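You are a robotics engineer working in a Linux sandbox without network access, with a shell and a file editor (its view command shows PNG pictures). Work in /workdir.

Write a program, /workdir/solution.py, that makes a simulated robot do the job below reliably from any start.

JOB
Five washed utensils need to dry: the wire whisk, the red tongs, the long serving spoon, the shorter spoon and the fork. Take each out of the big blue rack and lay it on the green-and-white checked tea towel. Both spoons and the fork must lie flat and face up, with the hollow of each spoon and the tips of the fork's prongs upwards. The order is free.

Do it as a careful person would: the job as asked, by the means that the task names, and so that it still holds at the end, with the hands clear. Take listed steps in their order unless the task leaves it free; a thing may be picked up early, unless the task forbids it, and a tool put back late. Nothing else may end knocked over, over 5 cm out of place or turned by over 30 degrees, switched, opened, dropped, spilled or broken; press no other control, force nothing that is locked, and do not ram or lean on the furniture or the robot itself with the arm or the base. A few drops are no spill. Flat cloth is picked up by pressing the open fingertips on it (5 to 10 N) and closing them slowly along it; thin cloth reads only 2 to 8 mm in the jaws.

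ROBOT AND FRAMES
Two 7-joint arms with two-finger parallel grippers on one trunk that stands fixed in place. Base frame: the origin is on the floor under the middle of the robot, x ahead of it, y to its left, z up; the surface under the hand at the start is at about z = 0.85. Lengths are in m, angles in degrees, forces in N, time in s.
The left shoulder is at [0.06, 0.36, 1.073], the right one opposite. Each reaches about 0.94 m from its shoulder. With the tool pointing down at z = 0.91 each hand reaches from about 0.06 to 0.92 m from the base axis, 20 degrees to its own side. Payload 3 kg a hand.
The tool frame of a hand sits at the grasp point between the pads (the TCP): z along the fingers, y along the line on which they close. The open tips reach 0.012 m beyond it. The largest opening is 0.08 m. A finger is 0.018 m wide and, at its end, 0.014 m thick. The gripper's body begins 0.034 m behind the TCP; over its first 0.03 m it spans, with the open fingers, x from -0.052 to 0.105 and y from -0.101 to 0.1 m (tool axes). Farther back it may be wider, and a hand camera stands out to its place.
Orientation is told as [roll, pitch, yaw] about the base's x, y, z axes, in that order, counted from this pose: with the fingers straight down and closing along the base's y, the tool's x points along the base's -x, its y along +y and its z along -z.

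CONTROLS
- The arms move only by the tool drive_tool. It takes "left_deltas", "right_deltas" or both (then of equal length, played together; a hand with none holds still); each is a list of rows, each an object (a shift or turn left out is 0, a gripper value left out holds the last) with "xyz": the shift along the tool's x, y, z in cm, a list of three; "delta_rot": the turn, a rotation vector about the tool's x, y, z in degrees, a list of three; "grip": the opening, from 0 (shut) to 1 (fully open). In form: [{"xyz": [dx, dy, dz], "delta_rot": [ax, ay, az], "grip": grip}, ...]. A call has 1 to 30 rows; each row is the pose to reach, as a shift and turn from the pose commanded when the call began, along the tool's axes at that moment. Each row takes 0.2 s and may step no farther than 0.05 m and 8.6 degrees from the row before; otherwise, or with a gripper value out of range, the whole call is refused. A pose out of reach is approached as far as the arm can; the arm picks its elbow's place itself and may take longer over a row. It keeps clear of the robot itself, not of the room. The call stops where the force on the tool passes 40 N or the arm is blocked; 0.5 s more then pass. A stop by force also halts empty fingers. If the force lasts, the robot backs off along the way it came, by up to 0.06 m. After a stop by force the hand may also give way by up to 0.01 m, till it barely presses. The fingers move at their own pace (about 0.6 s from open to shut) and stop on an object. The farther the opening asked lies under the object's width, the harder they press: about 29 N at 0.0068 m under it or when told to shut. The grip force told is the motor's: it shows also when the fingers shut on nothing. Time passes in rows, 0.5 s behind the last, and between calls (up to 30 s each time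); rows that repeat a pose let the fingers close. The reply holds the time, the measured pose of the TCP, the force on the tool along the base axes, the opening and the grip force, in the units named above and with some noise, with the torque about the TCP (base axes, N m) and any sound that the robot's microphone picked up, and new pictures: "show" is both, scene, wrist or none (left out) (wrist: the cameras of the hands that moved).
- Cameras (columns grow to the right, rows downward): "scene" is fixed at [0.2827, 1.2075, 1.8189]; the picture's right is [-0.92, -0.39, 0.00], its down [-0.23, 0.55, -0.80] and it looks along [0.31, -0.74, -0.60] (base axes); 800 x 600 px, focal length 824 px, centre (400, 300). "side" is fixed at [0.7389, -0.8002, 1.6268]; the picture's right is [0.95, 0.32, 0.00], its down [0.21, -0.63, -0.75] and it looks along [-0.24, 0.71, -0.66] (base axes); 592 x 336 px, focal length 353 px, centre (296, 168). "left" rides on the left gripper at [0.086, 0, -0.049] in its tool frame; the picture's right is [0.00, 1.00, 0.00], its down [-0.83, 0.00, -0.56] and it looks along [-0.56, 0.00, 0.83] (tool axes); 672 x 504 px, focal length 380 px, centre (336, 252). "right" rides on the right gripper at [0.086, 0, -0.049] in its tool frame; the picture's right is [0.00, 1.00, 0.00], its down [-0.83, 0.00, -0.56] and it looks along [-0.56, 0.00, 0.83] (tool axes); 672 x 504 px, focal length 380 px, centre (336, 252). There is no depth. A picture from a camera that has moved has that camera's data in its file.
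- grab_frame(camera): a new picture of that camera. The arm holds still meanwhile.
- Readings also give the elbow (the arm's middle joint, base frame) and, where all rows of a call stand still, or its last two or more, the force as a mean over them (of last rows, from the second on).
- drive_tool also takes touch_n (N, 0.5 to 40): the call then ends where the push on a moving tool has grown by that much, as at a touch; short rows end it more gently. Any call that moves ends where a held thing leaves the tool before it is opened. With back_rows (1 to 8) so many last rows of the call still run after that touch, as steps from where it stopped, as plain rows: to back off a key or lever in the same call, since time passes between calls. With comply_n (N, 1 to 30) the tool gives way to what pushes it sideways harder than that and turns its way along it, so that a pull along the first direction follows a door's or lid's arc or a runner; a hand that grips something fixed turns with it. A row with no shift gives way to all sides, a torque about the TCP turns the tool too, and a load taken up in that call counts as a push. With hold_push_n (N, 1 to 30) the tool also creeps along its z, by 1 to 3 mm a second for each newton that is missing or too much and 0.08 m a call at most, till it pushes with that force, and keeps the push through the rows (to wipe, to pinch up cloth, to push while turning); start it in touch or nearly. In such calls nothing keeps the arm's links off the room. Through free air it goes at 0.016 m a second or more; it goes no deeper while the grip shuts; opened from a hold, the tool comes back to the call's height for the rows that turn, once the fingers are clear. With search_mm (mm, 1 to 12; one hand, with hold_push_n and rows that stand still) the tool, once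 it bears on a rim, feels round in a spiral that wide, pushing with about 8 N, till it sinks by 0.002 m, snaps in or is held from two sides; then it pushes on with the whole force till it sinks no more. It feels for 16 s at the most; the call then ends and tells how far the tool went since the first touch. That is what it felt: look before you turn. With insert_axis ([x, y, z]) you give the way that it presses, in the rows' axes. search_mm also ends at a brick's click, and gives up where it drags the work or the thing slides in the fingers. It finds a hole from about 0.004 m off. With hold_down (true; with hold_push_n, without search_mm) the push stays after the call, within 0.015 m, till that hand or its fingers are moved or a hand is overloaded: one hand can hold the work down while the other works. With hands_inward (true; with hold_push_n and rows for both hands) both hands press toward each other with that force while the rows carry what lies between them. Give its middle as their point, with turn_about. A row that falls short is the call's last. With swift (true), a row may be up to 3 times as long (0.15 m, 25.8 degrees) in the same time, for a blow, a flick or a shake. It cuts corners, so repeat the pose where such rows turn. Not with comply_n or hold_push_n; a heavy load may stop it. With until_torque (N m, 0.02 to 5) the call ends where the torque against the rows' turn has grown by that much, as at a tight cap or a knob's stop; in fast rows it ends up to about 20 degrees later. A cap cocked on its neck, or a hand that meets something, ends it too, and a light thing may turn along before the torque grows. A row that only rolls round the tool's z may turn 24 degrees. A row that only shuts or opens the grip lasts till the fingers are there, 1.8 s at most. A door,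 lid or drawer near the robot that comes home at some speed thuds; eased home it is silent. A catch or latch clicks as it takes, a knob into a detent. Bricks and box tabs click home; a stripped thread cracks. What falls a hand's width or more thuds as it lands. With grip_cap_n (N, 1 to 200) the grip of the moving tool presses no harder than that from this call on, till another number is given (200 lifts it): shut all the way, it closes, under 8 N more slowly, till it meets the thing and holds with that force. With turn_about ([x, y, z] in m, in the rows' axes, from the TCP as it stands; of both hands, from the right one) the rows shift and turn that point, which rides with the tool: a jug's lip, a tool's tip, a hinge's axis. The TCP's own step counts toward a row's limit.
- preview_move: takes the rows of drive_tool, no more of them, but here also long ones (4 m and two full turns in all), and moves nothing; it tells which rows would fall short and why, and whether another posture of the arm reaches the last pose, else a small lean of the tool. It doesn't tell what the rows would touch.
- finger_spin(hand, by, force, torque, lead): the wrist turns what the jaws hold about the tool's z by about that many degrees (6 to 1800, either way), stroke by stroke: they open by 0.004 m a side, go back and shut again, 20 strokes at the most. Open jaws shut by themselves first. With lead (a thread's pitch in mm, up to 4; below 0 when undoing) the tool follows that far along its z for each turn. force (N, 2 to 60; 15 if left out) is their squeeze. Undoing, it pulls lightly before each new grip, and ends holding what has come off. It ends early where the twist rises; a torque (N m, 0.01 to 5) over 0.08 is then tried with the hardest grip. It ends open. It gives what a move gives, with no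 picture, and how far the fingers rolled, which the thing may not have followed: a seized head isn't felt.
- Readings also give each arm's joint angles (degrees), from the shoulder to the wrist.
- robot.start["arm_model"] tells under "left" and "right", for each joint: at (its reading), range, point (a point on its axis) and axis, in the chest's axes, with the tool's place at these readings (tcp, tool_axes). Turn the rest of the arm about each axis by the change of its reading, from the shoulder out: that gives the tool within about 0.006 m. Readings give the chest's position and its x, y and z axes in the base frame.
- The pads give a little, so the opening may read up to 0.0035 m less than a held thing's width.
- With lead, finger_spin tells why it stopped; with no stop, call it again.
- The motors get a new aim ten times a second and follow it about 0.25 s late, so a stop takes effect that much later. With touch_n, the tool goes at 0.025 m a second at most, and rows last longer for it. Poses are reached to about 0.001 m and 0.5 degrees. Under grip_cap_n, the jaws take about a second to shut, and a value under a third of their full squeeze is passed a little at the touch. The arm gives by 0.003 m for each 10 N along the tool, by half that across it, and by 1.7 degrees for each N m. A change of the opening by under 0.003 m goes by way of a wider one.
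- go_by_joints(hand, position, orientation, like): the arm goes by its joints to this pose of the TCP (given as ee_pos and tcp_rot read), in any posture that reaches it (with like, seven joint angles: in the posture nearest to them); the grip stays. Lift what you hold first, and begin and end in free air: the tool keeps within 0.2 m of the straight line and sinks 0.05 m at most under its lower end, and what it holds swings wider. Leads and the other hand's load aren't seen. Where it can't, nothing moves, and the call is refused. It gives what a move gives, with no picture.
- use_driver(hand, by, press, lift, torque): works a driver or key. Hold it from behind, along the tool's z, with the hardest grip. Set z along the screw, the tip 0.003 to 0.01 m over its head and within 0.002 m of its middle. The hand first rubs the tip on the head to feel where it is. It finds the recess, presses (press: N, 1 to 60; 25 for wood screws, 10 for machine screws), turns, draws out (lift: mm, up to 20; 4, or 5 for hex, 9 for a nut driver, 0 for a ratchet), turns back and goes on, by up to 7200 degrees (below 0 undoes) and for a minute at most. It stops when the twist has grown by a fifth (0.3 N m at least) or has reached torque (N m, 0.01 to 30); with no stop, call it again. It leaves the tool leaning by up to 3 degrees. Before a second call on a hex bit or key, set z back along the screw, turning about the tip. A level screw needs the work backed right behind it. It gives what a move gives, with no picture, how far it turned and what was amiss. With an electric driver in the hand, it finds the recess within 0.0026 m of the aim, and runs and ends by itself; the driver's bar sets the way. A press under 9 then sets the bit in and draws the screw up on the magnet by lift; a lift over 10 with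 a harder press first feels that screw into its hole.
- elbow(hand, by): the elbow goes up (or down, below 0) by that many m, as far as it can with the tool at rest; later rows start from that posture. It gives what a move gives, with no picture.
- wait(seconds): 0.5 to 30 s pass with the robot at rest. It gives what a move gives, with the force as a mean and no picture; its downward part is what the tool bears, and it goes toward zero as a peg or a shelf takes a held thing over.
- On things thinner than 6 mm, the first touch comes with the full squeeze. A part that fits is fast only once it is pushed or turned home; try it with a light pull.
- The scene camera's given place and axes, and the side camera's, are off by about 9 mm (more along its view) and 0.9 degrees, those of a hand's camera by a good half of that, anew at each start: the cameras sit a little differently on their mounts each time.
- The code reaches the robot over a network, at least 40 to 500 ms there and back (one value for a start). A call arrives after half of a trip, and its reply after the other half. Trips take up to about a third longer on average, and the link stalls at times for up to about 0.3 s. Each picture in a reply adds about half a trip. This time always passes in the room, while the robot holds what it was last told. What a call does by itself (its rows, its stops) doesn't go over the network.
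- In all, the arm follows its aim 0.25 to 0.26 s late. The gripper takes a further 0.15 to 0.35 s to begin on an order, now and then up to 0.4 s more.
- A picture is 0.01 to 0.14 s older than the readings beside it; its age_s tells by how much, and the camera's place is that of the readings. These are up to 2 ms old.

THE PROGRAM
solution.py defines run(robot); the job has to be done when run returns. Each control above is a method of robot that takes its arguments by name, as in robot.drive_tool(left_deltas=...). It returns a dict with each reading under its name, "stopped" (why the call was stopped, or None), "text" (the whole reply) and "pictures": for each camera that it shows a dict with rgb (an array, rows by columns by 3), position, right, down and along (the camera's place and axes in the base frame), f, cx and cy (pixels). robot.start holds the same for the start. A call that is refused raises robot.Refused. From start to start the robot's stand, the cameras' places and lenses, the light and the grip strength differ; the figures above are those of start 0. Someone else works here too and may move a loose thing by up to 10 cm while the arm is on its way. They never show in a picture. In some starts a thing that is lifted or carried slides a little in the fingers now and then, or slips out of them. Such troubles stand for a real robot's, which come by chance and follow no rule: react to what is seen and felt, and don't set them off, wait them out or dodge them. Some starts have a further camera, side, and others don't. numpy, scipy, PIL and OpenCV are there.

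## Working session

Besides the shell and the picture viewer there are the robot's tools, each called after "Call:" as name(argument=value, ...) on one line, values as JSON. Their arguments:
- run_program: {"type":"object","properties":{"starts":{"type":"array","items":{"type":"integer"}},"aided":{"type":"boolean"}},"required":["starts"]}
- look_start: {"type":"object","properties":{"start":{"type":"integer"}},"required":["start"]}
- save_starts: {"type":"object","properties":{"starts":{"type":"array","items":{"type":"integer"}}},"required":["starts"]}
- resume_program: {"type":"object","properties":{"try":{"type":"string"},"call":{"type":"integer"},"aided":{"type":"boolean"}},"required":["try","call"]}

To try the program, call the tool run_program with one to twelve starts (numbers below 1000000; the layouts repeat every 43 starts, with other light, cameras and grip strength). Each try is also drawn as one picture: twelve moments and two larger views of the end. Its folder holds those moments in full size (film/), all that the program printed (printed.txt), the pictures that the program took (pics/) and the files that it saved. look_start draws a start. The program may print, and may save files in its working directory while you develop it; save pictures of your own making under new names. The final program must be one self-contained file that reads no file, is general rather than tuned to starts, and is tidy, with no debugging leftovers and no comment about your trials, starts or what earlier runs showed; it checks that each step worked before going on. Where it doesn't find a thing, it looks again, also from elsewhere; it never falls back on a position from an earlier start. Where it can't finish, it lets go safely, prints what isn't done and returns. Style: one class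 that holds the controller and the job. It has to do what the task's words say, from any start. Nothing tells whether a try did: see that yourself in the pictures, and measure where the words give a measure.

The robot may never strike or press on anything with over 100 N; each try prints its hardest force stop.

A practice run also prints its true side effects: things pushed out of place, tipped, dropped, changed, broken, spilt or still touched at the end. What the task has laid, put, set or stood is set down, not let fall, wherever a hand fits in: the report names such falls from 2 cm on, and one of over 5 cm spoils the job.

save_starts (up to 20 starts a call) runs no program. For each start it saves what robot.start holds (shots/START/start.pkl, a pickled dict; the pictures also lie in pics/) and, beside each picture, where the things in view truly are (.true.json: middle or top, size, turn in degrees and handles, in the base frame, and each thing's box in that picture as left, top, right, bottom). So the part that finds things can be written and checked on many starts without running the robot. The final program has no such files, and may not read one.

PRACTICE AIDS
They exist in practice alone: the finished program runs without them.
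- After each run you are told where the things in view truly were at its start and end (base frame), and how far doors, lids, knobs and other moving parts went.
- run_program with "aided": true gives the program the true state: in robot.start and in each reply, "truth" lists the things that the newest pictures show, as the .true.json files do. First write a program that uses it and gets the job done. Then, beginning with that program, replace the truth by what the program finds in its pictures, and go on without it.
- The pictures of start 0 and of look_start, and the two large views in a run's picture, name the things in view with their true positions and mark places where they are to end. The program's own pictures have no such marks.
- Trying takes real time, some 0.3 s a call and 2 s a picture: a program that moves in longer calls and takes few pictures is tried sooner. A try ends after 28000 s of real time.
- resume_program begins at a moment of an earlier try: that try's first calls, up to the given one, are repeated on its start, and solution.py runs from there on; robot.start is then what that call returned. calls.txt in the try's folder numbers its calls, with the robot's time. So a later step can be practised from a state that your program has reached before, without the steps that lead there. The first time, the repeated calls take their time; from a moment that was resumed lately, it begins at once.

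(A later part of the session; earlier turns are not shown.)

```bash
cd /workdir; sed -n 700,1040p dev/main.py
```

```text
    def is_laden(self, hand):
        return self.state[hand + "_grip_force"] > 3 and self.opening(hand) > EMPTY

    def lower(self, height, hand):
        """Lowers the held thing till it lies, pressing a sagging end level; tells whether it has touched down."""
        for force in (2.5, 5, 9):
            touched = self.feel_down(height - 0.01, force, hand)
            if not touched or self.aim[hand][0][2] < height + 0.008:
                break
        self.move_to_height(self.aim[hand][0][2] + 0.001, hand)
        return touched

    def let_go(self, name=None):
        """Puts down whatever a hand still holds at a free place, and raises the hands."""
        for hand in REST:
            if self.is_laden(hand):
                position, angles = self.origin
                if self.opening(hand) < ON_EDGE:  # set down leaning, it comes to lie on a face
                    position, obstacles = position + [0, 0, 0.02], self.obstacles(name)
                    angles = max(((angles[0], 0, roll) for roll in (-30, 30)),
                                 key=lambda leaning: clearance(position, leaning, None, obstacles))
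                    self.rise(hand)
                if self.aim[hand][0][2] > RACK_RIM_Z:
                    self.carry(position, angles, hand)
                    self.settle()
                self.move(position + [0, 0, 0.006], step=0.005, hand=hand, touch_n=3)
            if self.is_laden(hand):
                self.lower(position[2], hand)
                self.release(self.opening(hand) + 0.02, hand)
            self.rise(hand)

    def park(self, hand):
        if np.linalg.norm(self.aim[hand][0] - REST[hand]) > 0.02:
            self.travel(REST[hand], (0, 0, 0), MAX_OPENING, hand)

    # ---- Looking ----
    def picture(self):
        """A new view from the right hand's camera, with the fingers blanked out."""
        self.settle()
        view = remount(make_view(self.robot.grab_frame(camera="right")["pictures"]["right"]), self.mount)
        position, angles = self.pose()
        slack = 0.002 if self.mount.any() else 0.012
        for side in (-1, 1):
            corners = [(x * (0.01 + slack), side * (self.opening() / 2 + y), z)
                       for x in (-1, 1) for z, outer in ((FINGERTIP + slack, 0.015), (-0.034, 0.032))
                       for y in (-slack, outer + slack)]
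            hide(view, position + np.array(corners) @ rotation(angles).T)
        return view

    def viewpoint(self, target, offset, yaw):
        """The tool pose that views a point from this offset, or from as near to that as the hand can safely go."""
        eye = target + offset
        for _ in range(5):
            position, angles = viewing_pose(target, eye, yaw)
            allowed = in_reach("right", position, angles)
            if self.rack is not None:  # tall things may stand behind the rack
                allowed[0] = min(allowed[0], self.rack[0][0] + RACK_HALF_SIZE - HAND_RADIUS)
            eye = eye + 0.7 * (allowed - position)
        return viewing_pose(target, eye, yaw)

    def look(self, target, offset, yaw):
        self.travel(*self.viewpoint(target, offset, yaw), MAX_OPENING)
        return self.picture()

    def locate(self, what, height, channel):
        """Roughly where the large green or blue thing is; if the first pictures don't show it, looks along the counter."""
        views = [make_view(picture) for picture in self.robot.start["pictures"].values()]
        ahead = np.array([0.5, 0.0, height])
        for aside in (0.0, -0.35, 0.3, -0.65, None):
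            found = [box for view in views if (box := outline([view], plane(ahead, 0, (0.5, 0.9), 0.002), channel))]
            if found:
                return max(found, key=lambda box: box[2].prod())[0]
            if aside is None:
                raise RuntimeError(f"the {what} is nowhere to be seen")
            views = [self.look(ahead + [0, aside, 0], np.array([-0.1, 0, 0.42]), 0.0)]

    def map_towel(self, centre):
        """Looks at the towel from several sides, for the camera's mount and the towel's outline and folds."""
        out = azimuth("right", centre)
        stations = ((0, -0.04, 0.0, 0.0), (0, -0.14, 0.07, 0.04), (0, -0.14, -0.08, -0.04),
                    (70, -0.03, -0.08, 0.0), (140, -0.10, 0.06, 0.04), (140, 0.02, -0.04, -0.04))
        views = [self.look(centre + aim * heading(out + 90),
                           ahead * heading(out) + (aside - aim) * heading(out + 90) + [0, 0, 0.37], out + turn)
                 for turn, ahead, aside, aim in stations]
        if not self.mount.any():
            self.mount = fit_mount(views, centre)
            views = [remount(view, self.mount) for view in views]
        self.towel = outline(views, plane(centre, 0, (0.33, 0.33), 0.002), GREEN)
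        if self.towel is None:
            raise RuntimeError("the towel's outline can't be made out")
        self.surface = relief(views, *self.towel[:2], self.towel[2] + [0.052, 0.028])
        middle, yaw, half_size = outline(views, cv2.resize(self.surface, None, fx=2, fy=2), GREEN) or self.towel
        self.towel = np.array([*middle[:2], CLOTH_Z]), yaw, half_size
        self.spots = {}

    def view_rack(self, centre, turn=0.0):
        """Views into the rack from above and at a slant; they also give the rack's outline."""
        floor = np.array([*centre[:2], RACK_FLOOR_Z])
        views = [self.look(floor, [0, 0, 0.34] - 0.19 * heading(turn), turn),
                 self.look(floor, np.array([0, 0, 0.48]), 90 + turn)][::-1]
        rack = outline(views, plane(np.array([*centre[:2], RACK_RIM_Z]), 0, (0.36, 0.36), 0.002), BLUE)
        if rack is not None and np.abs(rack[2] - RACK_HALF_SIZE).max() < 0.012:
            self.rack = rack[0], rack[1], np.full(2, RACK_HALF_SIZE)
        return views

    def view_towel(self, turn=0.0):
        """Views of the towel and the counter round it, from above and at a slant."""
        centre, yaw, _ = self.towel
        return [self.look(centre, np.array([0, 0, 0.46]), yaw + 180 - turn),
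                self.look(centre, [0, 0, 0.38] - 0.19 * heading(yaw + 90 - turn), yaw + 180 - 2 * turn)]

    def find_rack(self, centre):
        """Outlines the rack, and finds the utensils in it."""
        for turn in (0.0, 90.0, -90.0):
            views = self.view_rack(centre, turn)
            if self.rack is not None:
                self.follow(self.search_rack(views), SURE)
                return
            rough = outline(views, plane(centre, 0, (0.45, 0.45), 0.002), BLUE)
            centre = centre if rough is None else rough[0]
        raise RuntimeError("the rack's outline can't be made out")

    def missing(self):
        return [name for name in SHAPES if name not in self.poses]

    def is_free(self, name, pose):
        """Whether this isn't where another utensil is known to lie."""
        return not any(is_same(name, pose, *other) for other in self.others(name))

    def candidates(self, name, views, region, spread):
        """Poses in a rectangle where the utensil may lie and that haven't been looked at, each with its agreement."""
        def is_new(pose):
            return self.is_free(name, pose) and not any(other == name and is_near(name, pose, hunch)
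                                                        for other, hunch, _ in self.hunches)

        def guesses(view):
            return distinct(name, filter(is_new, peaks(view, name, region)), 7)

        def fit(starts, spread, unlikely):
            fits = (refine(views, name, start, spread) for start in starts)
            return [(pose, score - doubt(name, pose, self.rack) - unlikely) for pose, score in fits if is_new(pose)]

        cleared, ground = [dict(view, colour=view["colour"].copy()) for view in views], region[0][2]
        for view, (other, pose) in itertools.product(cleared, self.others("tongs")):  # things can lie in the tongs
            hide(view, skin(other, pose))
        roughs = distinct(name, [rough for view in cleared for rough in guesses(view)])
        found = fit([pose for rough in roughs for pose in resting_poses(name, rough, ground)], spread, 0.0)
        if all(score < SURE for _, score in found):
            found += fit([pose for view in views for rough in guesses(view)
                          for pose in propped(name, rough, ground, view["position"])], PROPPED_SPREAD, 0.04)
        return found

    def search(self, views, region, spread):
        """Leads to the missing utensils in a rectangle: name, pose and agreement."""
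        return assign({name: self.candidates(name, views, region, spread) for name in self.missing()})

    def search_rack(self, views):
        floor = np.array([*self.rack[0][:2], RACK_FLOOR_Z]), self.rack[1], self.rack[2] - RACK_WALL
        return self.search(views, floor, RACK_SPREAD)

    def search_counter(self, views):
        views = [focus(view, self.rack, self.towel[0]) for view in views]
        for view in views:
            hide(view, walls(self.rack))
        return self.search(views, (*self.towel[:2], self.towel[2] + 0.08), COUNTER_SPREAD)

    def follow(self, leads, least):
        """Follows leads, the best first, with a closer look at those that are doubtful or may have turned over."""
        for name, pose, score in sorted(leads, key=lambda lead: -lead[2]):
            if score >= least and name not in self.poses and self.is_free(name, pose):
                if score < SURE or name in self.lifted or tilt(pose) > MAX_TILT:
                    pose, score = self.examine(name, pose)
                if score < SURE:
                    self.hunches.append((name, pose, score))
                else:
                    self.poses[name] = pose

    def survey(self):
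        """Finds the utensils whose place isn't known, in the rack or on the counter; if need be, looks from elsewhere."""
        if self.missing():
            self.poses = {name: pose for name, pose in self.poses.items() if within(self.rack, pose[:3]) < 0}
        for turn in (0.0, 90.0):
            if self.missing():
                in_rack = self.search_rack(self.view_rack(self.rack[0], turn))
                self.follow(in_rack, SURE)
            if self.missing():
                on_counter = self.search_counter(self.view_towel(turn))
                self.follow(on_counter + [lead for lead in in_rack if lead[2] < SURE], SEEN)
        for name, pose, score in sorted(self.hunches, key=lambda hunch: -hunch[2]):
            if score > CONFIRMED and name not in self.poses and self.is_free(name, pose):
                self.poses[name] = pose

    def still_there(self, name, close_view):
        """Tells whether the view shows the utensil where it was, and notes its exact place; else forgets it."""
        before = self.poses.pop(name)
        view = halved(focus(close_view, self.rack, before[:3]))
        (pose, score), (_, shifted) = (refine([view], name, before, (along, 0.002, 0.001, 1, 1, 2)) for along in (0.003, 0.025))
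        if (score > max(CONFIRMED, shifted - 0.1) and abs((pose - before)[:3] @ heading(before[3] + 90)) < 0.006
                and abs(pose[3] - before[3]) < 4):
            self.poses[name] = np.where([1, 1, 0, 1, 0, 0], pose, before)
        return name in self.poses

    def glance(self, name, spot):
        """Looks from above whether a utensil lies at this pose, and if so notes its exact place."""
        view = self.look(spot[:3], np.array([0, 0, 0.33]), self.towel[1] + 180)
        pose, score = refine([view], name, spot, (0.005, 0.005, 0, 2, 0, 0))
        if score > SEEN:
            self.poses[name] = pose

    def side_looks(self, target, yaw):
        """Offset and yaw for the two best slanted looks at a thing that lies along `yaw`: within reach, past no wall."""
        out, options = azimuth("right", target), []
        for turn in (90, -90, 50, -50, 130, -130):
            offset = [0, 0, 0.21] - 0.18 * heading(yaw + turn)
            look = offset, out + np.clip(wrap(yaw + turn - out, -135), -105, 190)
            position, angles = self.viewpoint(target, *look)
            short = np.linalg.norm(position + rotation(angles) @ CAMERA_ON_TOOL - target - offset)
            at_rim = target + offset * (RACK_RIM_Z - target[2]) / offset[2]
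            hidden = within(self.rack, at_rim) * within(self.rack, target) < 0
            options.append((short + 0.12 * hidden + 0.0015 * abs(abs(turn) - 90), turn, look))
        pairs = [pair for pair in itertools.combinations(options, 2) if abs(pair[0][1] - pair[1][1]) > 60]
        return [look for _, _, look in min(pairs, key=lambda pair: pair[0][0] + pair[1][0])]

    def examine(self, name, rough):
        """Looks from above and from two sides how a utensil lies near a rough pose; gives its pose and agreement."""
        head = spine(name, rough)[-20]
        views = [self.look(rough[:3], np.array([0, 0, 0.33]), self.towel[1] + 180)]
        views += [self.look(head, *look) for look in self.side_looks(head, rough[3])]
        pose, score = best_fit([focus(view, self.rack, head) for view in views], name, rough, self.ground(rough))
        return pose, score - doubt(name, pose, self.rack)

    def inspect(self, name):
        """Notes how a utensil lies; forgets its place if it isn't there."""
        pose, score = self.examine(name, self.poses.pop(name))
        if score > CONFIRMED:
            self.poses[name] = pose

    def lies_well(self, name):
        """Whether the utensil is seen on the towel, flat and face up if it has to be."""
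        return (name in self.poses and np.mean(within(self.towel, spine(name, self.poses[name])) > 0) > 0.8
                and (name not in FACE_UP or tilt(self.poses[name]) < MAX_TILT))

    def is_done(self, name):
        return name in self.laid and self.lies_well(name)

    # ---- Choosing ----
    def ground(self, pose):
        return RACK_FLOOR_Z if within(self.rack, pose[:3]) > 0 else CLOTH_Z

    def others(self, name):
        return [(other, pose) for other, pose in self.poses.items() if other != name]

    def obstacles(self, name, without=()):
        return np.vstack([walls(self.rack)] + [skin(*other) for other in self.others(name) if other[0] not in without])

    def misses_near(self, position):
        return sum(np.linalg.norm(position - miss) < 0.008 for miss in self.misses)

    def cover(self, name, pose, with_hand=False):
        """What the utensil, or it and the hand letting it go, takes up of the towel's grid: low down, and higher up."""
        low = distance_to(name, pose, self.surface)
        along, aside = ((self.surface - pose[:3]) @ heading(pose[3] + turn) for turn in (0, 90))
        if with_hand:
            ahead, aside = (along - GRIP_AT[name]) * (heading(pose[3]) @ heading(self.towel[1])), np.abs(aside)
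            low = np.minimum(low, np.maximum(np.abs(ahead) - 0.01, aside - release_opening(name) / 2 - 0.014))
            high = np.maximum(np.abs(ahead + 0.025) - 0.035, aside - 0.101)
        else:
            strand = np.array(SHAPES[name][0]) / 1000
            high = np.where(np.interp(along, strand[:, 0], strand[:, 2] + strand[:, 4]) > 0.036, low, 1.0)
        return np.float32(np.clip(1 - np.array([low, high]) / 0.007, 0, 1))

    def find_spots(self, name):
        """For each lane across the towel and either way round, the best pose for the utensil and its cost."""
        middle, yaw, half_size = self.towel
        lengthwise, sideways = np.gradient(self.surface[..., 2], 0.004)
        inside = within(self.towel, self.surface)
        unevenness = np.minimum(sideways ** 2 + 0.05 * lengthwise ** 2, 0.4) + 5 * (self.surface[..., 2] - COUNTER_Z)
        unevenness = np.where(inside > 0.008, unevenness, 0)
        unevenness = np.mean([cv2.dilate(unevenness, np.ones((1, cells))) for cells in (1, 5, 9)], axis=0)  # folds shift
        burden = NEEDS_LEVEL[name] * unevenness + np.clip(0.3 - 30 * inside, 0, 0.6)
        rack, spots = walls(self.rack), []
        for lane, facing in itertools.product(np.arange(0.012 - half_size[1], half_size[1] - 0.012, 0.004), (1, -1)):
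            options = []
            for shift in (0.0, -0.015, 0.015, -0.03, 0.03):
                pose = np.array([*middle + lane * heading(yaw + 90) + shift * heading(yaw), yaw + 90 - 90 * facing, 0, 0])
                grip = hand_pose(pose, GRIP_AT[name], facing)
                if reachable(*grip) and clearance(*grip, MAX_OPENING, rack) > 0.005:
                    cover = self.cover(name, pose)[0]
                    ends = 0.3 + ((self.surface - pose[:3]) @ heading(yaw) / sections(name)[:, 0].max()) ** 2
                    weight = ends * cover / np.maximum(cover.sum(axis=1, keepdims=True), 1)
                    options.append((np.average(burden, weights=weight) + 0.1 * abs(shift), facing, pose))
            spots += sorted(options, key=lambda option: option[0])[:1]
        if not spots:
            raise RuntimeError("the towel is out of reach")
        return spots

    def choose_spot(self, name, facing=None):
        """The pose for this utensil that leaves the best places for the others, and the way round to hold it."""
        names = [name] + [other for other in SHAPES if other != name and not self.is_done(other)]
        for other in set(names) - set(self.spots):
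            self.spots[other] = self.find_spots(other)
        bare, handled = ([np.array([self.cover(other, pose, with_hand).ravel() for _, _, pose in self.spots[other]])
                          for other in names] for with_hand in (False, True))
        taken = sum((self.cover(*other).ravel() for other in self.others(name)), np.zeros(bare[0].shape[1]))
        costs = [np.array([cost for cost, _, _ in self.spots[other]]) + 0.004 * covers @ taken
                 for other, covers in zip(names, handled)]
        if facing is not None:
            costs[0] += [way != facing for _, way, _ in self.spots[name]]
        index = cheapest(costs, lambda earlier, later: 0.004 * bare[earlier] @ handled[later].T)[0]
        return self.spots[name][index][1:]

    def choose_grasp(self, name, facing=1, without=()):
        """The grasp with the most room: (tool position, angles, opening, place along the utensil, facing), or None."""
        pose, obstacles, options = self.poses[name], self.obstacles(name, without), []
        ground, own, best = self.ground(pose), skin(name, pose), grip_place(name, pose)
        slides, pitches = (((0.0, -0.008, 0.008), (0.0, LEAN)) if is_face_down(name, pose)  # flat tips hold it better
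                           else ((0.0, -0.012, 0.012, -0.025, -0.04), (LEAN,)))
        for way, slide, pitch in itertools.product((1, -1), slides, pitches):
            handle = handle_at(name, pose, best + slide)
            base = handle[2] - 0.009 if handle[2] > ground + 0.022 else ground  # it may be propped on something
            position, angles = hand_pose(np.array([*handle[:2], base, *pose[3:]]), 0.0, way, pitch)
            if not reachable(position, angles) or clearance(position, angles, None, own) < 0:
                continue
            for aside, play in itertools.product(np.arange(-0.028, 0.029, 0.004), (0.012, 0.008, 0.005)):
                opening = 2 * (half_width(name, best + slide) + abs(aside) + play)
                spot = position + aside * heading(pose[3] + 90)
                if opening <= MAX_OPENING and (room := clearance(spot, angles, opening, obstacles)) > 0.002:
                    cost = (0.03 * NEEDS_LEVEL[name] * (way != facing) + 0.7 * abs(slide) + 0.001 * pitch + abs(aside)
                            - play - 3 * min(room, 0.006) + strain(spot, angles) + 0.012 * self.misses_near(spot))
                    options.append((cost, (spot, angles, opening, best + slide, way)))
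        return min(options, key=lambda option: option[0])[1] if options else None

    def freedom(self, name, pose):
        """How far the place to grip a utensil in this pose is from the rack's walls and from other utensils."""
        along = grip_place(name, pose)
        grip = handle_at(name, pose, along)
        gaps = [distance_to(*other, grip) - half_width(name, along) for other in self.others(name)]
        return min(abs(within(self.rack, grip)), 0.13) + 2 * min(gaps + [0.03])

    def shifts(self, name, along, yaw):
```

```bash
cd /workdir; sed -n 1040,1400p dev/main.py
```

```text
    def shifts(self, name, along, yaw):
        """The ways that a utensil can be drawn back against `yaw` without running into anything, each with its gain."""
        start = pose = self.poses[name]

        def trouble(place):
            points = spine(name, place)
            beyond = np.sign(within(self.rack, start[:3])) * (within(self.rack, points) - RACK_WALL / 2) < 0
            astray = np.maximum(within(self.rack, points), within(self.towel, points)) < -0.07
            return np.mean(beyond | astray) + sum(overlap(name, place, *other, 0.008) for other in self.others(name))

        for way in np.arange(0.01, 0.11, 0.01):
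            pose = shoved(name, pose, along, -0.01 * heading(yaw))
            if trouble(pose) > trouble(start) + 0.1:
                return
            yield way, self.freedom(name, pose) - self.freedom(name, start)

    def finger_posts(self, name, along, yaw):
        """The ways to set the shut fingers behind a section of the utensil, or to press on it, each with its cost."""
        pose = self.poses[name]
        handle, width, skew = handle_at(name, pose, along), half_width(name, along), abs(heading(yaw) @ heading(pose[3]))
        low = max(handle[2] - 0.007, self.ground(pose) + 0.002)
        for gap in (0.008, 0.004, 0.001):
            edge = [*(handle + (width * (1 + skew ** 2) + gap + 0.02 * skew) * heading(yaw))[:2], low]
            yield np.array(edge), False, 0.03 * (low > handle[2] - 0.005) - 2 * gap
        if name in FACE_UP:
            for offset in (0.0, 0.003 - width):
                yield handle + offset * heading(yaw), True, 0.06 - 2 * min(width, 0.015) + 0.5 * abs(offset)
        elif name == "whisk" and along < GRIP_AT[name]:
            yield handle + [0, 0, width], True, 0.06
        elif name == "tongs" and width > 0.028:  # between their arms
            yield np.array([*(handle + 0.009 * heading(yaw))[:2], low]), False, 0.03

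    def choose_nudge(self, name):
        """How the shut fingers can best draw a utensil into the open: (position, angles, way, pressing), or None."""
        pose, obstacles, options = self.poses[name], self.obstacles(name), []
        own, ends = skin(name, pose), sections(name)[:, 0]
        for yaw, along in itertools.product([*self.rack[1] + SIDES, pose[3] + 90, pose[3] - 90],
                                            np.arange(ends.min() + 0.025, ends.max() - 0.015, 0.012)):
            if abs(heading(yaw) @ heading(pose[3])) > 0.7:
                continue
            shifts = list(self.shifts(name, along, yaw))
            for (edge, pressing, cost), pitch in itertools.product(self.finger_posts(name, along, yaw), (0, -12, -24, -33)):
                position, angles = finger_pose(edge, yaw, pitch)
                if not reachable(position, angles) or clearance(position, angles, None, own) < 0.001:
                    continue
                cost += (0.15 * abs(along - GRIP_AT[name]) - 0.0002 * pitch + 0.3 * strain(position, angles)
                         + 0.012 * self.misses_near(position))
                for way, gain in [(0.0, 0.0), *shifts[:3 if pressing else None]]:
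                    if clearance(position - way * heading(yaw), angles, 0.0, obstacles) < 0.001:
                        break
                    if gain > 0.008:
                        options.append((cost - gain + 0.1 * way, (position, angles, way + 0.005, pressing)))
        return min(options, key=lambda option: option[0])[1] if options else None

    def blockers(self, name):
        """The utensils that may be in this one's way, the nearest first, unless another alone makes enough room."""
        grip = handle_at(name, self.poses[name], grip_place(name, self.poses[name]))
        options = [(self.choose_grasp(name, without=[other]) is None, gap, other) for other, pose in self.others(name)
                   if (gap := distance_to(other, pose, grip)) < 0.11 and other not in self.put_back]
        return [other for _, _, other in sorted(options)]

    # ---- The job ----
    def nudge(self, name, position, angles, way, pressing):
        """Sets the shut fingers behind a utensil that has no room round it, or on it, and draws it into the open."""
        del self.poses[name]
        self.misses.append(position)
        if not (self.travel(position, angles, 0.0) and self.move_to_height(position[2] + 0.09)):
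            return
        self.settle()
        touched = (not self.move(position + [0, 0, 0.006], angles, step=0.003, touch_n=2.5)
                   or self.feel_down(position[2] - 0.012 * pressing, 2.5))
        if self.aim["right"][0][2] > position[2] + 0.008:
            return
        if touched and not pressing:
            self.move_to_height(self.aim["right"][0][2] + 0.002)
        self.move(self.aim["right"][0] - way * heading(angles[0]), step=0.004,
                  **({"hold_push_n": 3} if pressing else {"touch_n": 5}))
        self.settle()

    def pick(self, name, facing):
        """Grips the utensil and lifts it; gives the place along it and the way round that it is held."""
        position, angles, _, _, facing = self.choose_grasp(name, facing)
        if not (self.travel(position, angles, MAX_OPENING) and self.move(position + [0, 0, 0.07], angles, step=0.02)
                and self.still_there(name, self.picture())):
            return None
        grasp = self.choose_grasp(name, facing)
        if grasp is None or grasp[4] != facing:
            return None
        position, angles, opening, along, _ = grasp
        self.misses.append(position)
        if not (self.move(position + [0, 0, 0.06], angles, opening, step=0.003)
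                and self.move(position + [0, 0, 0.005], angles, step=0.005, touch_n=4)):
            return None
        if self.feel_down(position[2] - 0.006, 2.5):
            play = 0.0006 if is_face_down(name, self.poses[name]) else 0.0015 if within(self.rack, position) > 0 else 0.003
            self.move_to_height(self.aim["right"][0][2] + play)
        self.origin = self.aim["right"]
        self.laid.discard(name)
        self.set_fingers(0.0)
        if self.opening() > EMPTY:
            self.lifted.add(name)
        if not self.holds(name):
            return None
        self.misses.pop()
        lifted = self.move_to_height(position[2] + 0.02, step=0.005) and self.rise()
        return (along, facing) if lifted and self.holds(name) else None

    def carry(self, position, angles, hand="right"):
        """Takes what the hand holds to above a point, high over the rack's rim."""
        here, turned = self.aim[hand]
        if not self.move(in_reach(hand, [*here[:2], CARRY_Z], turned), hand=hand) and self.stopped:
            return False
        return self.travel([*position[:2], CARRY_Z], angles, hand=hand)

    def turn_over(self, name, along, facing):
        """Passes the face-down utensil to the left hand, which takes it from its other side, so far from its middle."""
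        lying, (gripped, gripped_angles) = np.array([*self.poses[name][:5], 180.0]), self.origin
        giving, across = np.array([LEAN, 0.0, 90.0]), heading(gripped_angles[0] + 90)
        turn = rotation(giving) @ rotation(gripped_angles).T
        grip = handle_at(name, lying, along) - gripped
        position = MEETING + turn @ (grip - grip @ across * across)
        axes = turn @ frame(lying) @ rotation(hand_pose(np.zeros(6), 0.0, facing)[1])
        taking = Rotation.from_matrix(axes @ TOOL_DOWN).as_euler("ZYX", degrees=True)
        if not (self.carry(MEETING - [0, 0.1, 0], (LEAN, 0, 0)) and self.travel(MEETING, giving) and self.holds(name)
                and self.travel(position - 0.15 * axes[:, 2], taking, 0.0, "left")):
            return False
        self.settle()
        self.move(MEETING, giving)
        # The shut fingers first push it back into line, as its heavy end may have sagged.
        self.move(position - tip_depth(LEAN) * axes[:, 2], taking, step=0.005, hand="left", touch_n=7)
        self.move(position - 0.025 * axes[:, 2], taking, hand="left")
        self.set_fingers(0.04, "left")
        if self.holds(name) and self.move(position, taking, step=0.004, hand="left", touch_n=4):
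            self.set_fingers(0.0, "left")
        giver, taker = ("right", "left") if self.holds(name, "left") else ("left", "right")
        self.set_fingers(0.04, giver)
        self.move(self.aim[giver][0] - 0.08 * rotation(self.aim[giver][1])[:, 2], step=0.015, hand=giver)
        self.park(giver)
        self.travel(MEETING + 0.25 * (SHOULDER[taker] - MEETING) * [1, 1, 0], (0, 0, 0), hand=taker)
        return self.holds(name, "left")

    def set_down(self, name, position, angles, hand):
        """Takes the held utensil to a tool pose on the towel and lets it go there; tells whether that worked."""
        if hand == "left":
            self.origin = position, angles
        if not (self.travel(position, angles, hand=hand) and self.holds(name, hand)
                and self.move(position + [0, 0, 0.07], angles, step=0.03, hand=hand) and self.holds(name, hand)):
            return False
        self.settle()
        self.move(position + [0, 0, 0.006], angles, step=0.005, hand=hand, touch_n=3)
        if not (self.lower(position[2], hand) and self.holds(name, hand)):
            return False
        self.release(release_opening(name), hand)
        return True

    def take_over(self, name, spot, along, facing):
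        """Takes the utensil in the right hand to this pose on the towel; tells whether that worked."""
        if is_face_down(name, self.poses[name]):
            along = GRIP_AT[name] if abs(GRIP_AT[name] - along) > HANDS_APART else along + HANDS_APART
            return self.turn_over(name, along, facing) and self.set_down(name, *hand_pose(spot, along, facing), "left")
        position, angles = hand_pose(spot, along, facing)
        way = [self.rack[0], position] if within(self.rack, self.origin[0]) > 0 else [position]
        return (all(self.carry(point, angles) and self.holds(name) for point in way)
                and self.set_down(name, position, angles, "right"))

    def transfer(self, name):
        """Moves one utensil to the towel and looks at the result."""
        facing, spot = self.choose_spot(name)
        hold = self.pick(name, facing)
        if hold and hold[1] != facing:
            _, spot = self.choose_spot(name, hold[1])
        done = hold and self.take_over(name, spot, *hold)
        self.let_go(name)
        self.park("left")
        self.poses.pop(name, None)
        if done:
            self.laid.add(name)
            self.glance(name, spot)

    def make_room(self, name):
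        """Takes a utensil that is in another's way back to the freest place in the rack."""
        def room(pose):
            return min([distance_to(other, place, spine(name, pose)).min() for other, place in self.others(name)] + [0.06])

        if hold := self.pick(name, 1):
            self.put_back.add(name)
            places = [np.array([*self.rack[0] + aside * heading(yaw + 90), yaw, 0, 0])
                      for aside in (0, 0.05, -0.05, 0.1, -0.1) for yaw in self.rack[1] + SIDES]
            self.origin = hand_pose(max((place for place in places if reachable(*hand_pose(place, *hold))), key=room), *hold)
        self.let_go(name)
        self.poses.pop(name, None)

    def pat_flat(self, name):
        """Presses lightly on the handle of a laid spoon that has rocked onto the side of its bowl, and looks again."""
        if not self.is_done(name) or abs(self.poses[name][5]) < ROCKED_TILT:
            return
        handle, yaw = handle_at(name, self.poses[name], GRIP_AT[name] - 0.02), self.poses[name][3]
        position, angles = handle + [0, 0, tip_depth(LEAN)], (wrap(yaw, self.towel[1] + 90, 180), LEAN, 0)
        if self.travel(position, angles, 0.0) and self.move(position + [0, 0, 0.05], angles, step=0.02):
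            self.settle()
            if self.move(position + [0, 0, 0.01], angles, step=0.004, touch_n=2):
                self.feel_down(position[2] - 0.012, 2)
            self.move_to_height(position[2] + 0.012, step=0.002)
        self.inspect(name)

    def set_free(self, name):
        """Shifts a utensil that can't be gripped, or one that is in its way; tells whether there was a way to."""
        blockers = self.blockers(name)
        movable = next(filter(self.choose_grasp, blockers), None)
        if not (movable and self.choose_grasp(name, without=SHAPES)):
            for other in [name] if movable else [name] + blockers:
                if nudge := self.choose_nudge(other):
                    self.nudge(other, *nudge)
                    return True
        if movable:
            self.make_room(movable)
        return bool(movable)

    def advance(self, names):
        """Moves the first of these utensils that can be gripped, else makes room round one; gives its name, if any."""
        for name in names:
            if self.choose_grasp(name):
                self.transfer(name)
                return name
        for name in names:
            if self.lies_well(name) and not any(overlap(name, self.poses[name], *other, 0.0) for other in self.others(name)):
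                self.laid.add(name)  # it has slipped onto the towel, where it can stay
            elif self.set_free(name):
                return name
        return None

    def next_step(self, tries):
        """Deals with one utensil, with those that have fallen on the counter first; gives its name, if there is one."""
        waiting = sorted((name for name in SHAPES if name in self.poses and not self.is_done(name) and tries[name] < MAX_TRIES),
                         key=lambda name: tries[name] // 3)
        fallen = [name for name in waiting if within(self.rack, self.poses[name][:3]) < 0]
        return self.advance(fallen) or self.advance([name for name in waiting if name not in fallen])

    def review(self):
        """Looks whether the towel and what was laid on it still lie as they should."""
        middle, yaw, _ = self.towel
        view = self.look(middle, np.array([0, 0, 0.46]), yaw + 180)
        seen = outline([view], plane(middle, 0, (0.33, 0.33), 0.002), GREEN)
        if seen is not None and np.linalg.norm(seen[0] - middle) > 0.025:
            self.map_towel(seen[0])
        for name in filter(self.is_done, SHAPES):
            if name in FACE_UP:
                self.inspect(name)
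                self.pat_flat(name)
            else:
                self.glance(name, self.poses.pop(name))
        self.poses = {name: self.poses[name] for name in filter(self.is_done, SHAPES)}

    def work(self):
        self.park("left")
        rack = self.locate("rack", RACK_RIM_Z, BLUE)
        self.map_towel(self.locate("towel", CLOTH_Z, GREEN))
        self.find_rack(rack)
        tries = dict.fromkeys(SHAPES, 0)
        for _ in range(4):
            self.survey()
            while name := self.next_step(tries):
                tries[name] += 1
                self.hunches = []
                self.survey()
            self.review()
            if all(map(self.is_done, SHAPES)):
                return

    def run(self):
        try:
            self.work()
        except Exception as trouble:  # whatever it is, the hands must still let go
            print("Stopped early:", trouble)
        self.let_go()
        self.park("right")
        left = [name for name in SHAPES if not self.is_done(name)]
        print("Not laid on the towel: " + ", ".join(left) if left else "All five utensils lie on the towel.")


def run(robot):
    DryingJob(robot).run()
```

```bash
cd /workdir; cat dev/harness.py; cat dev/seq2.sh; cat dev/lg.sh
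```

```text
# ======== practice harness ========
import pickle as _pk, time as _time, traceback as _tb
np.set_printoptions(precision=4, suppress=True, linewidth=200)
_R = [None]; LIMIT = [1800]
def log(*a):
    with open('log.txt', 'a') as f: print(f'[{len(_R[0].calls) - 1 if _R[0] else 0}]', *a, file=f)
def _short(x):
    if isinstance(x, np.ndarray): return np.array2string(x.round(3) if x.shape != (6,) else np.append(x[:3].round(4), x[3:].round(1)), separator=',').replace(' ', '')
    if isinstance(x, dict): return '{' + ' '.join(f'{k}:{_short(v)}' for k, v in x.items()) + '}' if 'colour' not in x else 'view'
    if isinstance(x, (list, tuple)): return '(' + ' '.join(map(_short, x)) + ')'
    return f'{x:.4g}' if isinstance(x, float) else str(x)
class _Rec:
    def __init__(s, robot):
        s._r = robot; s.start = robot.start; s.Refused = robot.Refused; s.calls = [('start', {}, robot.start)]; s.truth = {}; s.notes = []
        s.see(robot.start)
    def see(s, out):
        for t in out.get('truth') or []:
            if t['name'] in SHAPES or 'towel' in t['name'] or 'rack' in t['name']:
                o = s.truth.get(t['name'])
                held = out.get('right_grip_force', 9) > 3 and out.get('right_gripper_width', 1) > 0.002 and out.get('right_ee_pos') and np.linalg.norm(np.subtract(out['right_ee_pos'], t['centre'])) < 0.08
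                if o and not (held and abs(o.get('tilt', 0) - t.get('tilt', 0)) < 4) and (np.abs(np.subtract(o['centre'], t['centre'])).max() > 0.004 or abs(wrap(o.get('yaw',0) - t.get('yaw',0))) > 3 or abs(o.get('tilt',0) - t.get('tilt',0)) > 4):
                    log('  TRUTH', t['name'], o['centre'], o.get('yaw',0), '->', t['centre'], t.get('yaw',0), 'tilt', t.get('tilt',0))
                s.truth[t['name']] = t
    def __getattr__(s, name):
        def call(**kw):
            try: out = getattr(s._r, name)(**kw)
            except s.Refused as e: log('  REFUSED', name, str(e)[:200]); raise
            s.calls.append((name, kw, out)); s.see(out)
            if out.get('clock', 0) > LIMIT[0]: raise KeyboardInterrupt('practice run too long')
            if out.get('stopped'): log('  STOP', out['stopped'].split(': ')[-1][:36], out['right_ee_pos'], out['right_ft_force'], out['right_gripper_width'])
            if name != 'elbow' and 'out of reach' in out.get('text', ''): log('  SHORT', out['text'].split('as far as the arm can: ')[1].split(chr(10))[0][:90].replace(' (1 is at the shoulder)', ''))
            return out
        return call
def _wrap(owner, name):
    fn = getattr(owner, name) if owner else globals()[name]
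    def inner(*a, **k):
        t = _time.process_time()
        try: out = fn(*a, **k)
        except Exception: log(_tb.format_exc()); raise
        extra = ''
        if owner: extra = f'z={a[0].pose()[0][2]:.4f} w={a[0].opening():.4f}'
        if name == 'map_towel': extra = _short(a[0].towel) + _short(a[0].mount * 1000)
        if name == 'search': res = out; out = {k: (p, v) for k, p, v in res}; extra = ' '.join(f'{k}:{v[1]:.2f}' for k, v in out.items()); _R[0].notes.append((len(_R[0].calls), name, {}, out)); log(name, extra, '|', _short({k: v[0] for k, v in out.items()})); return res
        if name == 'examine': t = _R[0].truth.get(a[1], {}); log('examine', a[1], f"{out[1]:.2f} tilt {tilt(out[0]):.0f}/{t.get('tilt')}", 'FALSE' if t and np.linalg.norm(out[0][:2] - t['centre'][:2]) > 0.025 else '', '|', _short(a[2]), _short(out[0])); return out
        if name == 'find_rack': extra = _short(a[0].rack)
        if name in ('inspect', 'glance'): extra = 'LOST' if a[1] not in a[0].poses else 'done' if a[0].is_done(a[1]) else 'waiting'
        log(name, _short([x for x in a if isinstance(x, (str, int, float))]), '->', _short(out), extra, f'{_time.process_time() - t:.1f}s')
        _R[0].notes.append((len(_R[0].calls), name, {k: v for k, v in vars(a[0]).items() if k in ('mount', 'rack', 'towel')} if owner else {}, dict(a[0].poses) if owner else {}))
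        return out
    setattr(owner, name, inner) if owner else globals().__setitem__(name, inner)
for _n in 'map_towel find_rack choose_spot pick set_down inspect examine search glance turn_over nudge choose_nudge make_room relax work'.split():
    if hasattr(DryingJob, _n): _wrap(DryingJob, _n)
_refine = refine
def refine(views, name, pose, spread, *a, **k):
    out = _refine(views, name, pose, spread, *a, **k)
    import sys
    if sys._getframe(1).f_code.co_name in ('still_there', 'examine', 'glance') or sys._getframe(2).f_code.co_name in ('still_there', 'examine', 'glance'):
        t = _R[0].truth.get(name)
        log('  fit', name, _short(out), *(['true', t['centre'], t['yaw'], t['tilt']] if t else []))
    return out
_run = run
def run(robot):
    rec = _R[0] = _Rec(robot); t0 = _time.process_time()
    try: _run(rec)
    except Exception: log(_tb.format_exc()); raise
    finally:
        log('END', 'clock', [o['clock'] for _, _, o in rec.calls if 'clock' in o][-1], 'cpu', round(_time.process_time() - t0), {n: rec.truth[n]['tilt'] for n in SHAPES if n in rec.truth})
        for _, _, out in rec.calls:
            for p in (out.get('pictures') or {}).values():
                p['jpg'] = cv2.imencode('.jpg', p['rgb'], [cv2.IMWRITE_JPEG_QUALITY, 98, cv2.IMWRITE_JPEG_SAMPLING_FACTOR, cv2.IMWRITE_JPEG_SAMPLING_FACTOR_444])[1]; del p['rgb']
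        _pk.dump(rec.calls, open('rec.pkl', 'wb')); _pk.dump(rec.notes, open('notes.pkl', 'wb'))
#!/bin/sh
# dev/seq2.sh 026: only the unusual steps
for d in runs/$1_*; do echo == $d; grep -E "DROP|REFUSED|Error|\] (pick|set_down|turn_over|nudge|make_room|search|relax|examine|inspect|glance)|END|passed its" $d/log.txt | grep -vE "(glance|inspect).*None done|examine .* (0.[89]|1.)[0-9]* tilt ./. |pick .*-> \(|set_down .*right\) -> True" | sed -E 's/ +/ /g; s/\|.*//; s/[0-9.]+s$//; s/z=[0-9.]+ //; s/-> None (LOST|done|waiting)/\1/; s/serving spoon/SV/g; s/ w=0.0/ w/; s/inspect/insp/; s/set_down \((\S+) .* (right|left)\) -> (True|False).*/set \1 \2 \3/; s/ right True//; s/[]()[]//g; s/ -> / /; s/ waiting//; s/ [a-zA-Z]+:(0\.[89]|1\.)[0-9]*//g; s/STOP the force on the tool passed its lim/40N/; s/ None//' | grep -vE "search *$" | cut -c1-${3:-110} | tr '\n' ';' | sed 's/ ;/;/g' | cut -c1-${2:-1500}; echo; done
#!/bin/sh
# dev/lg.sh RUN a b [width]: the log between two calls, without fits
grep -v -E "^\[[0-9]+\]   fit|choose_spot|changed by as" runs/$1/log.txt | awk -F'[][]' "\$2>=$2 && \$2<=$3" | sed -E 's/serving spoon/SV/g; s/ +/ /g; s/ z=[0-9.]+//; s/ [0-9.]+s$//; s/, /,/g; s/TRUTH (.*) \[.*-> /T \1 /' | cut -c1-${4:-150}
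```

```bash
cd /workdir; for s in 11 18 22 35; do echo == $s; grep -n -E "choose_grasp|pick" runs/028_start$s/log.txt | grep -i "serving" | cut -c1-230 | head -24; done
```

```text
== 11
45:[132] pick (serving spoon 1) -> (0.012 1) z=1.0217 w=0.0085 0.7s
64:[161] pick (serving spoon 1) -> None z=0.8780 w=0.0002 0.8s
86:[190] pick (serving spoon 1) -> None z=1.0201 w=0.0019 0.8s
135:[283] pick (serving spoon 1) -> (-0.028 1) z=1.0200 w=0.0115 0.6s
175:[352] pick (serving spoon 1) -> (0.024 1) z=1.0197 w=0.0073 0.6s
220:[423] pick (serving spoon 1) -> None z=1.0211 w=0.0023 0.6s
374:[633] pick (serving spoon 1) -> None z=1.0202 w=0.0022 0.7s
== 18
30:[101] pick (serving spoon 1) -> (0.012 1) z=1.0217 w=0.0088 0.7s
49:[130] pick (serving spoon 1) -> None z=0.8788 w=0.0000 0.7s
133:[266] pick (serving spoon -1) -> (0 -1) z=1.0198 w=0.0095 0.6s
176:[355] pick (serving spoon -1) -> (-0.005 -1) z=1.0213 w=0.0101 0.7s
== 22
32:[87] pick (serving spoon 1) -> (0.012 1) z=1.0197 w=0.0087 0.7s
52:[118] pick (serving spoon 1) -> None z=1.0202 w=0.0019 0.8s
82:[160] pick (serving spoon 1) -> (0.012 1) z=1.0200 w=0.0088 0.8s
== 35
34:[99] pick (serving spoon 1) -> None z=1.0191 w=0.0000 0.7s
50:[126] pick (serving spoon 1) -> (0.012 1) z=1.0217 w=0.0085 0.7s
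71:[159] pick (serving spoon 1) -> None z=1.0196 w=0.0019 0.8s
177:[347] pick (serving spoon 1) -> (-0.005 1) z=1.0210 w=0.0084 0.7s
```

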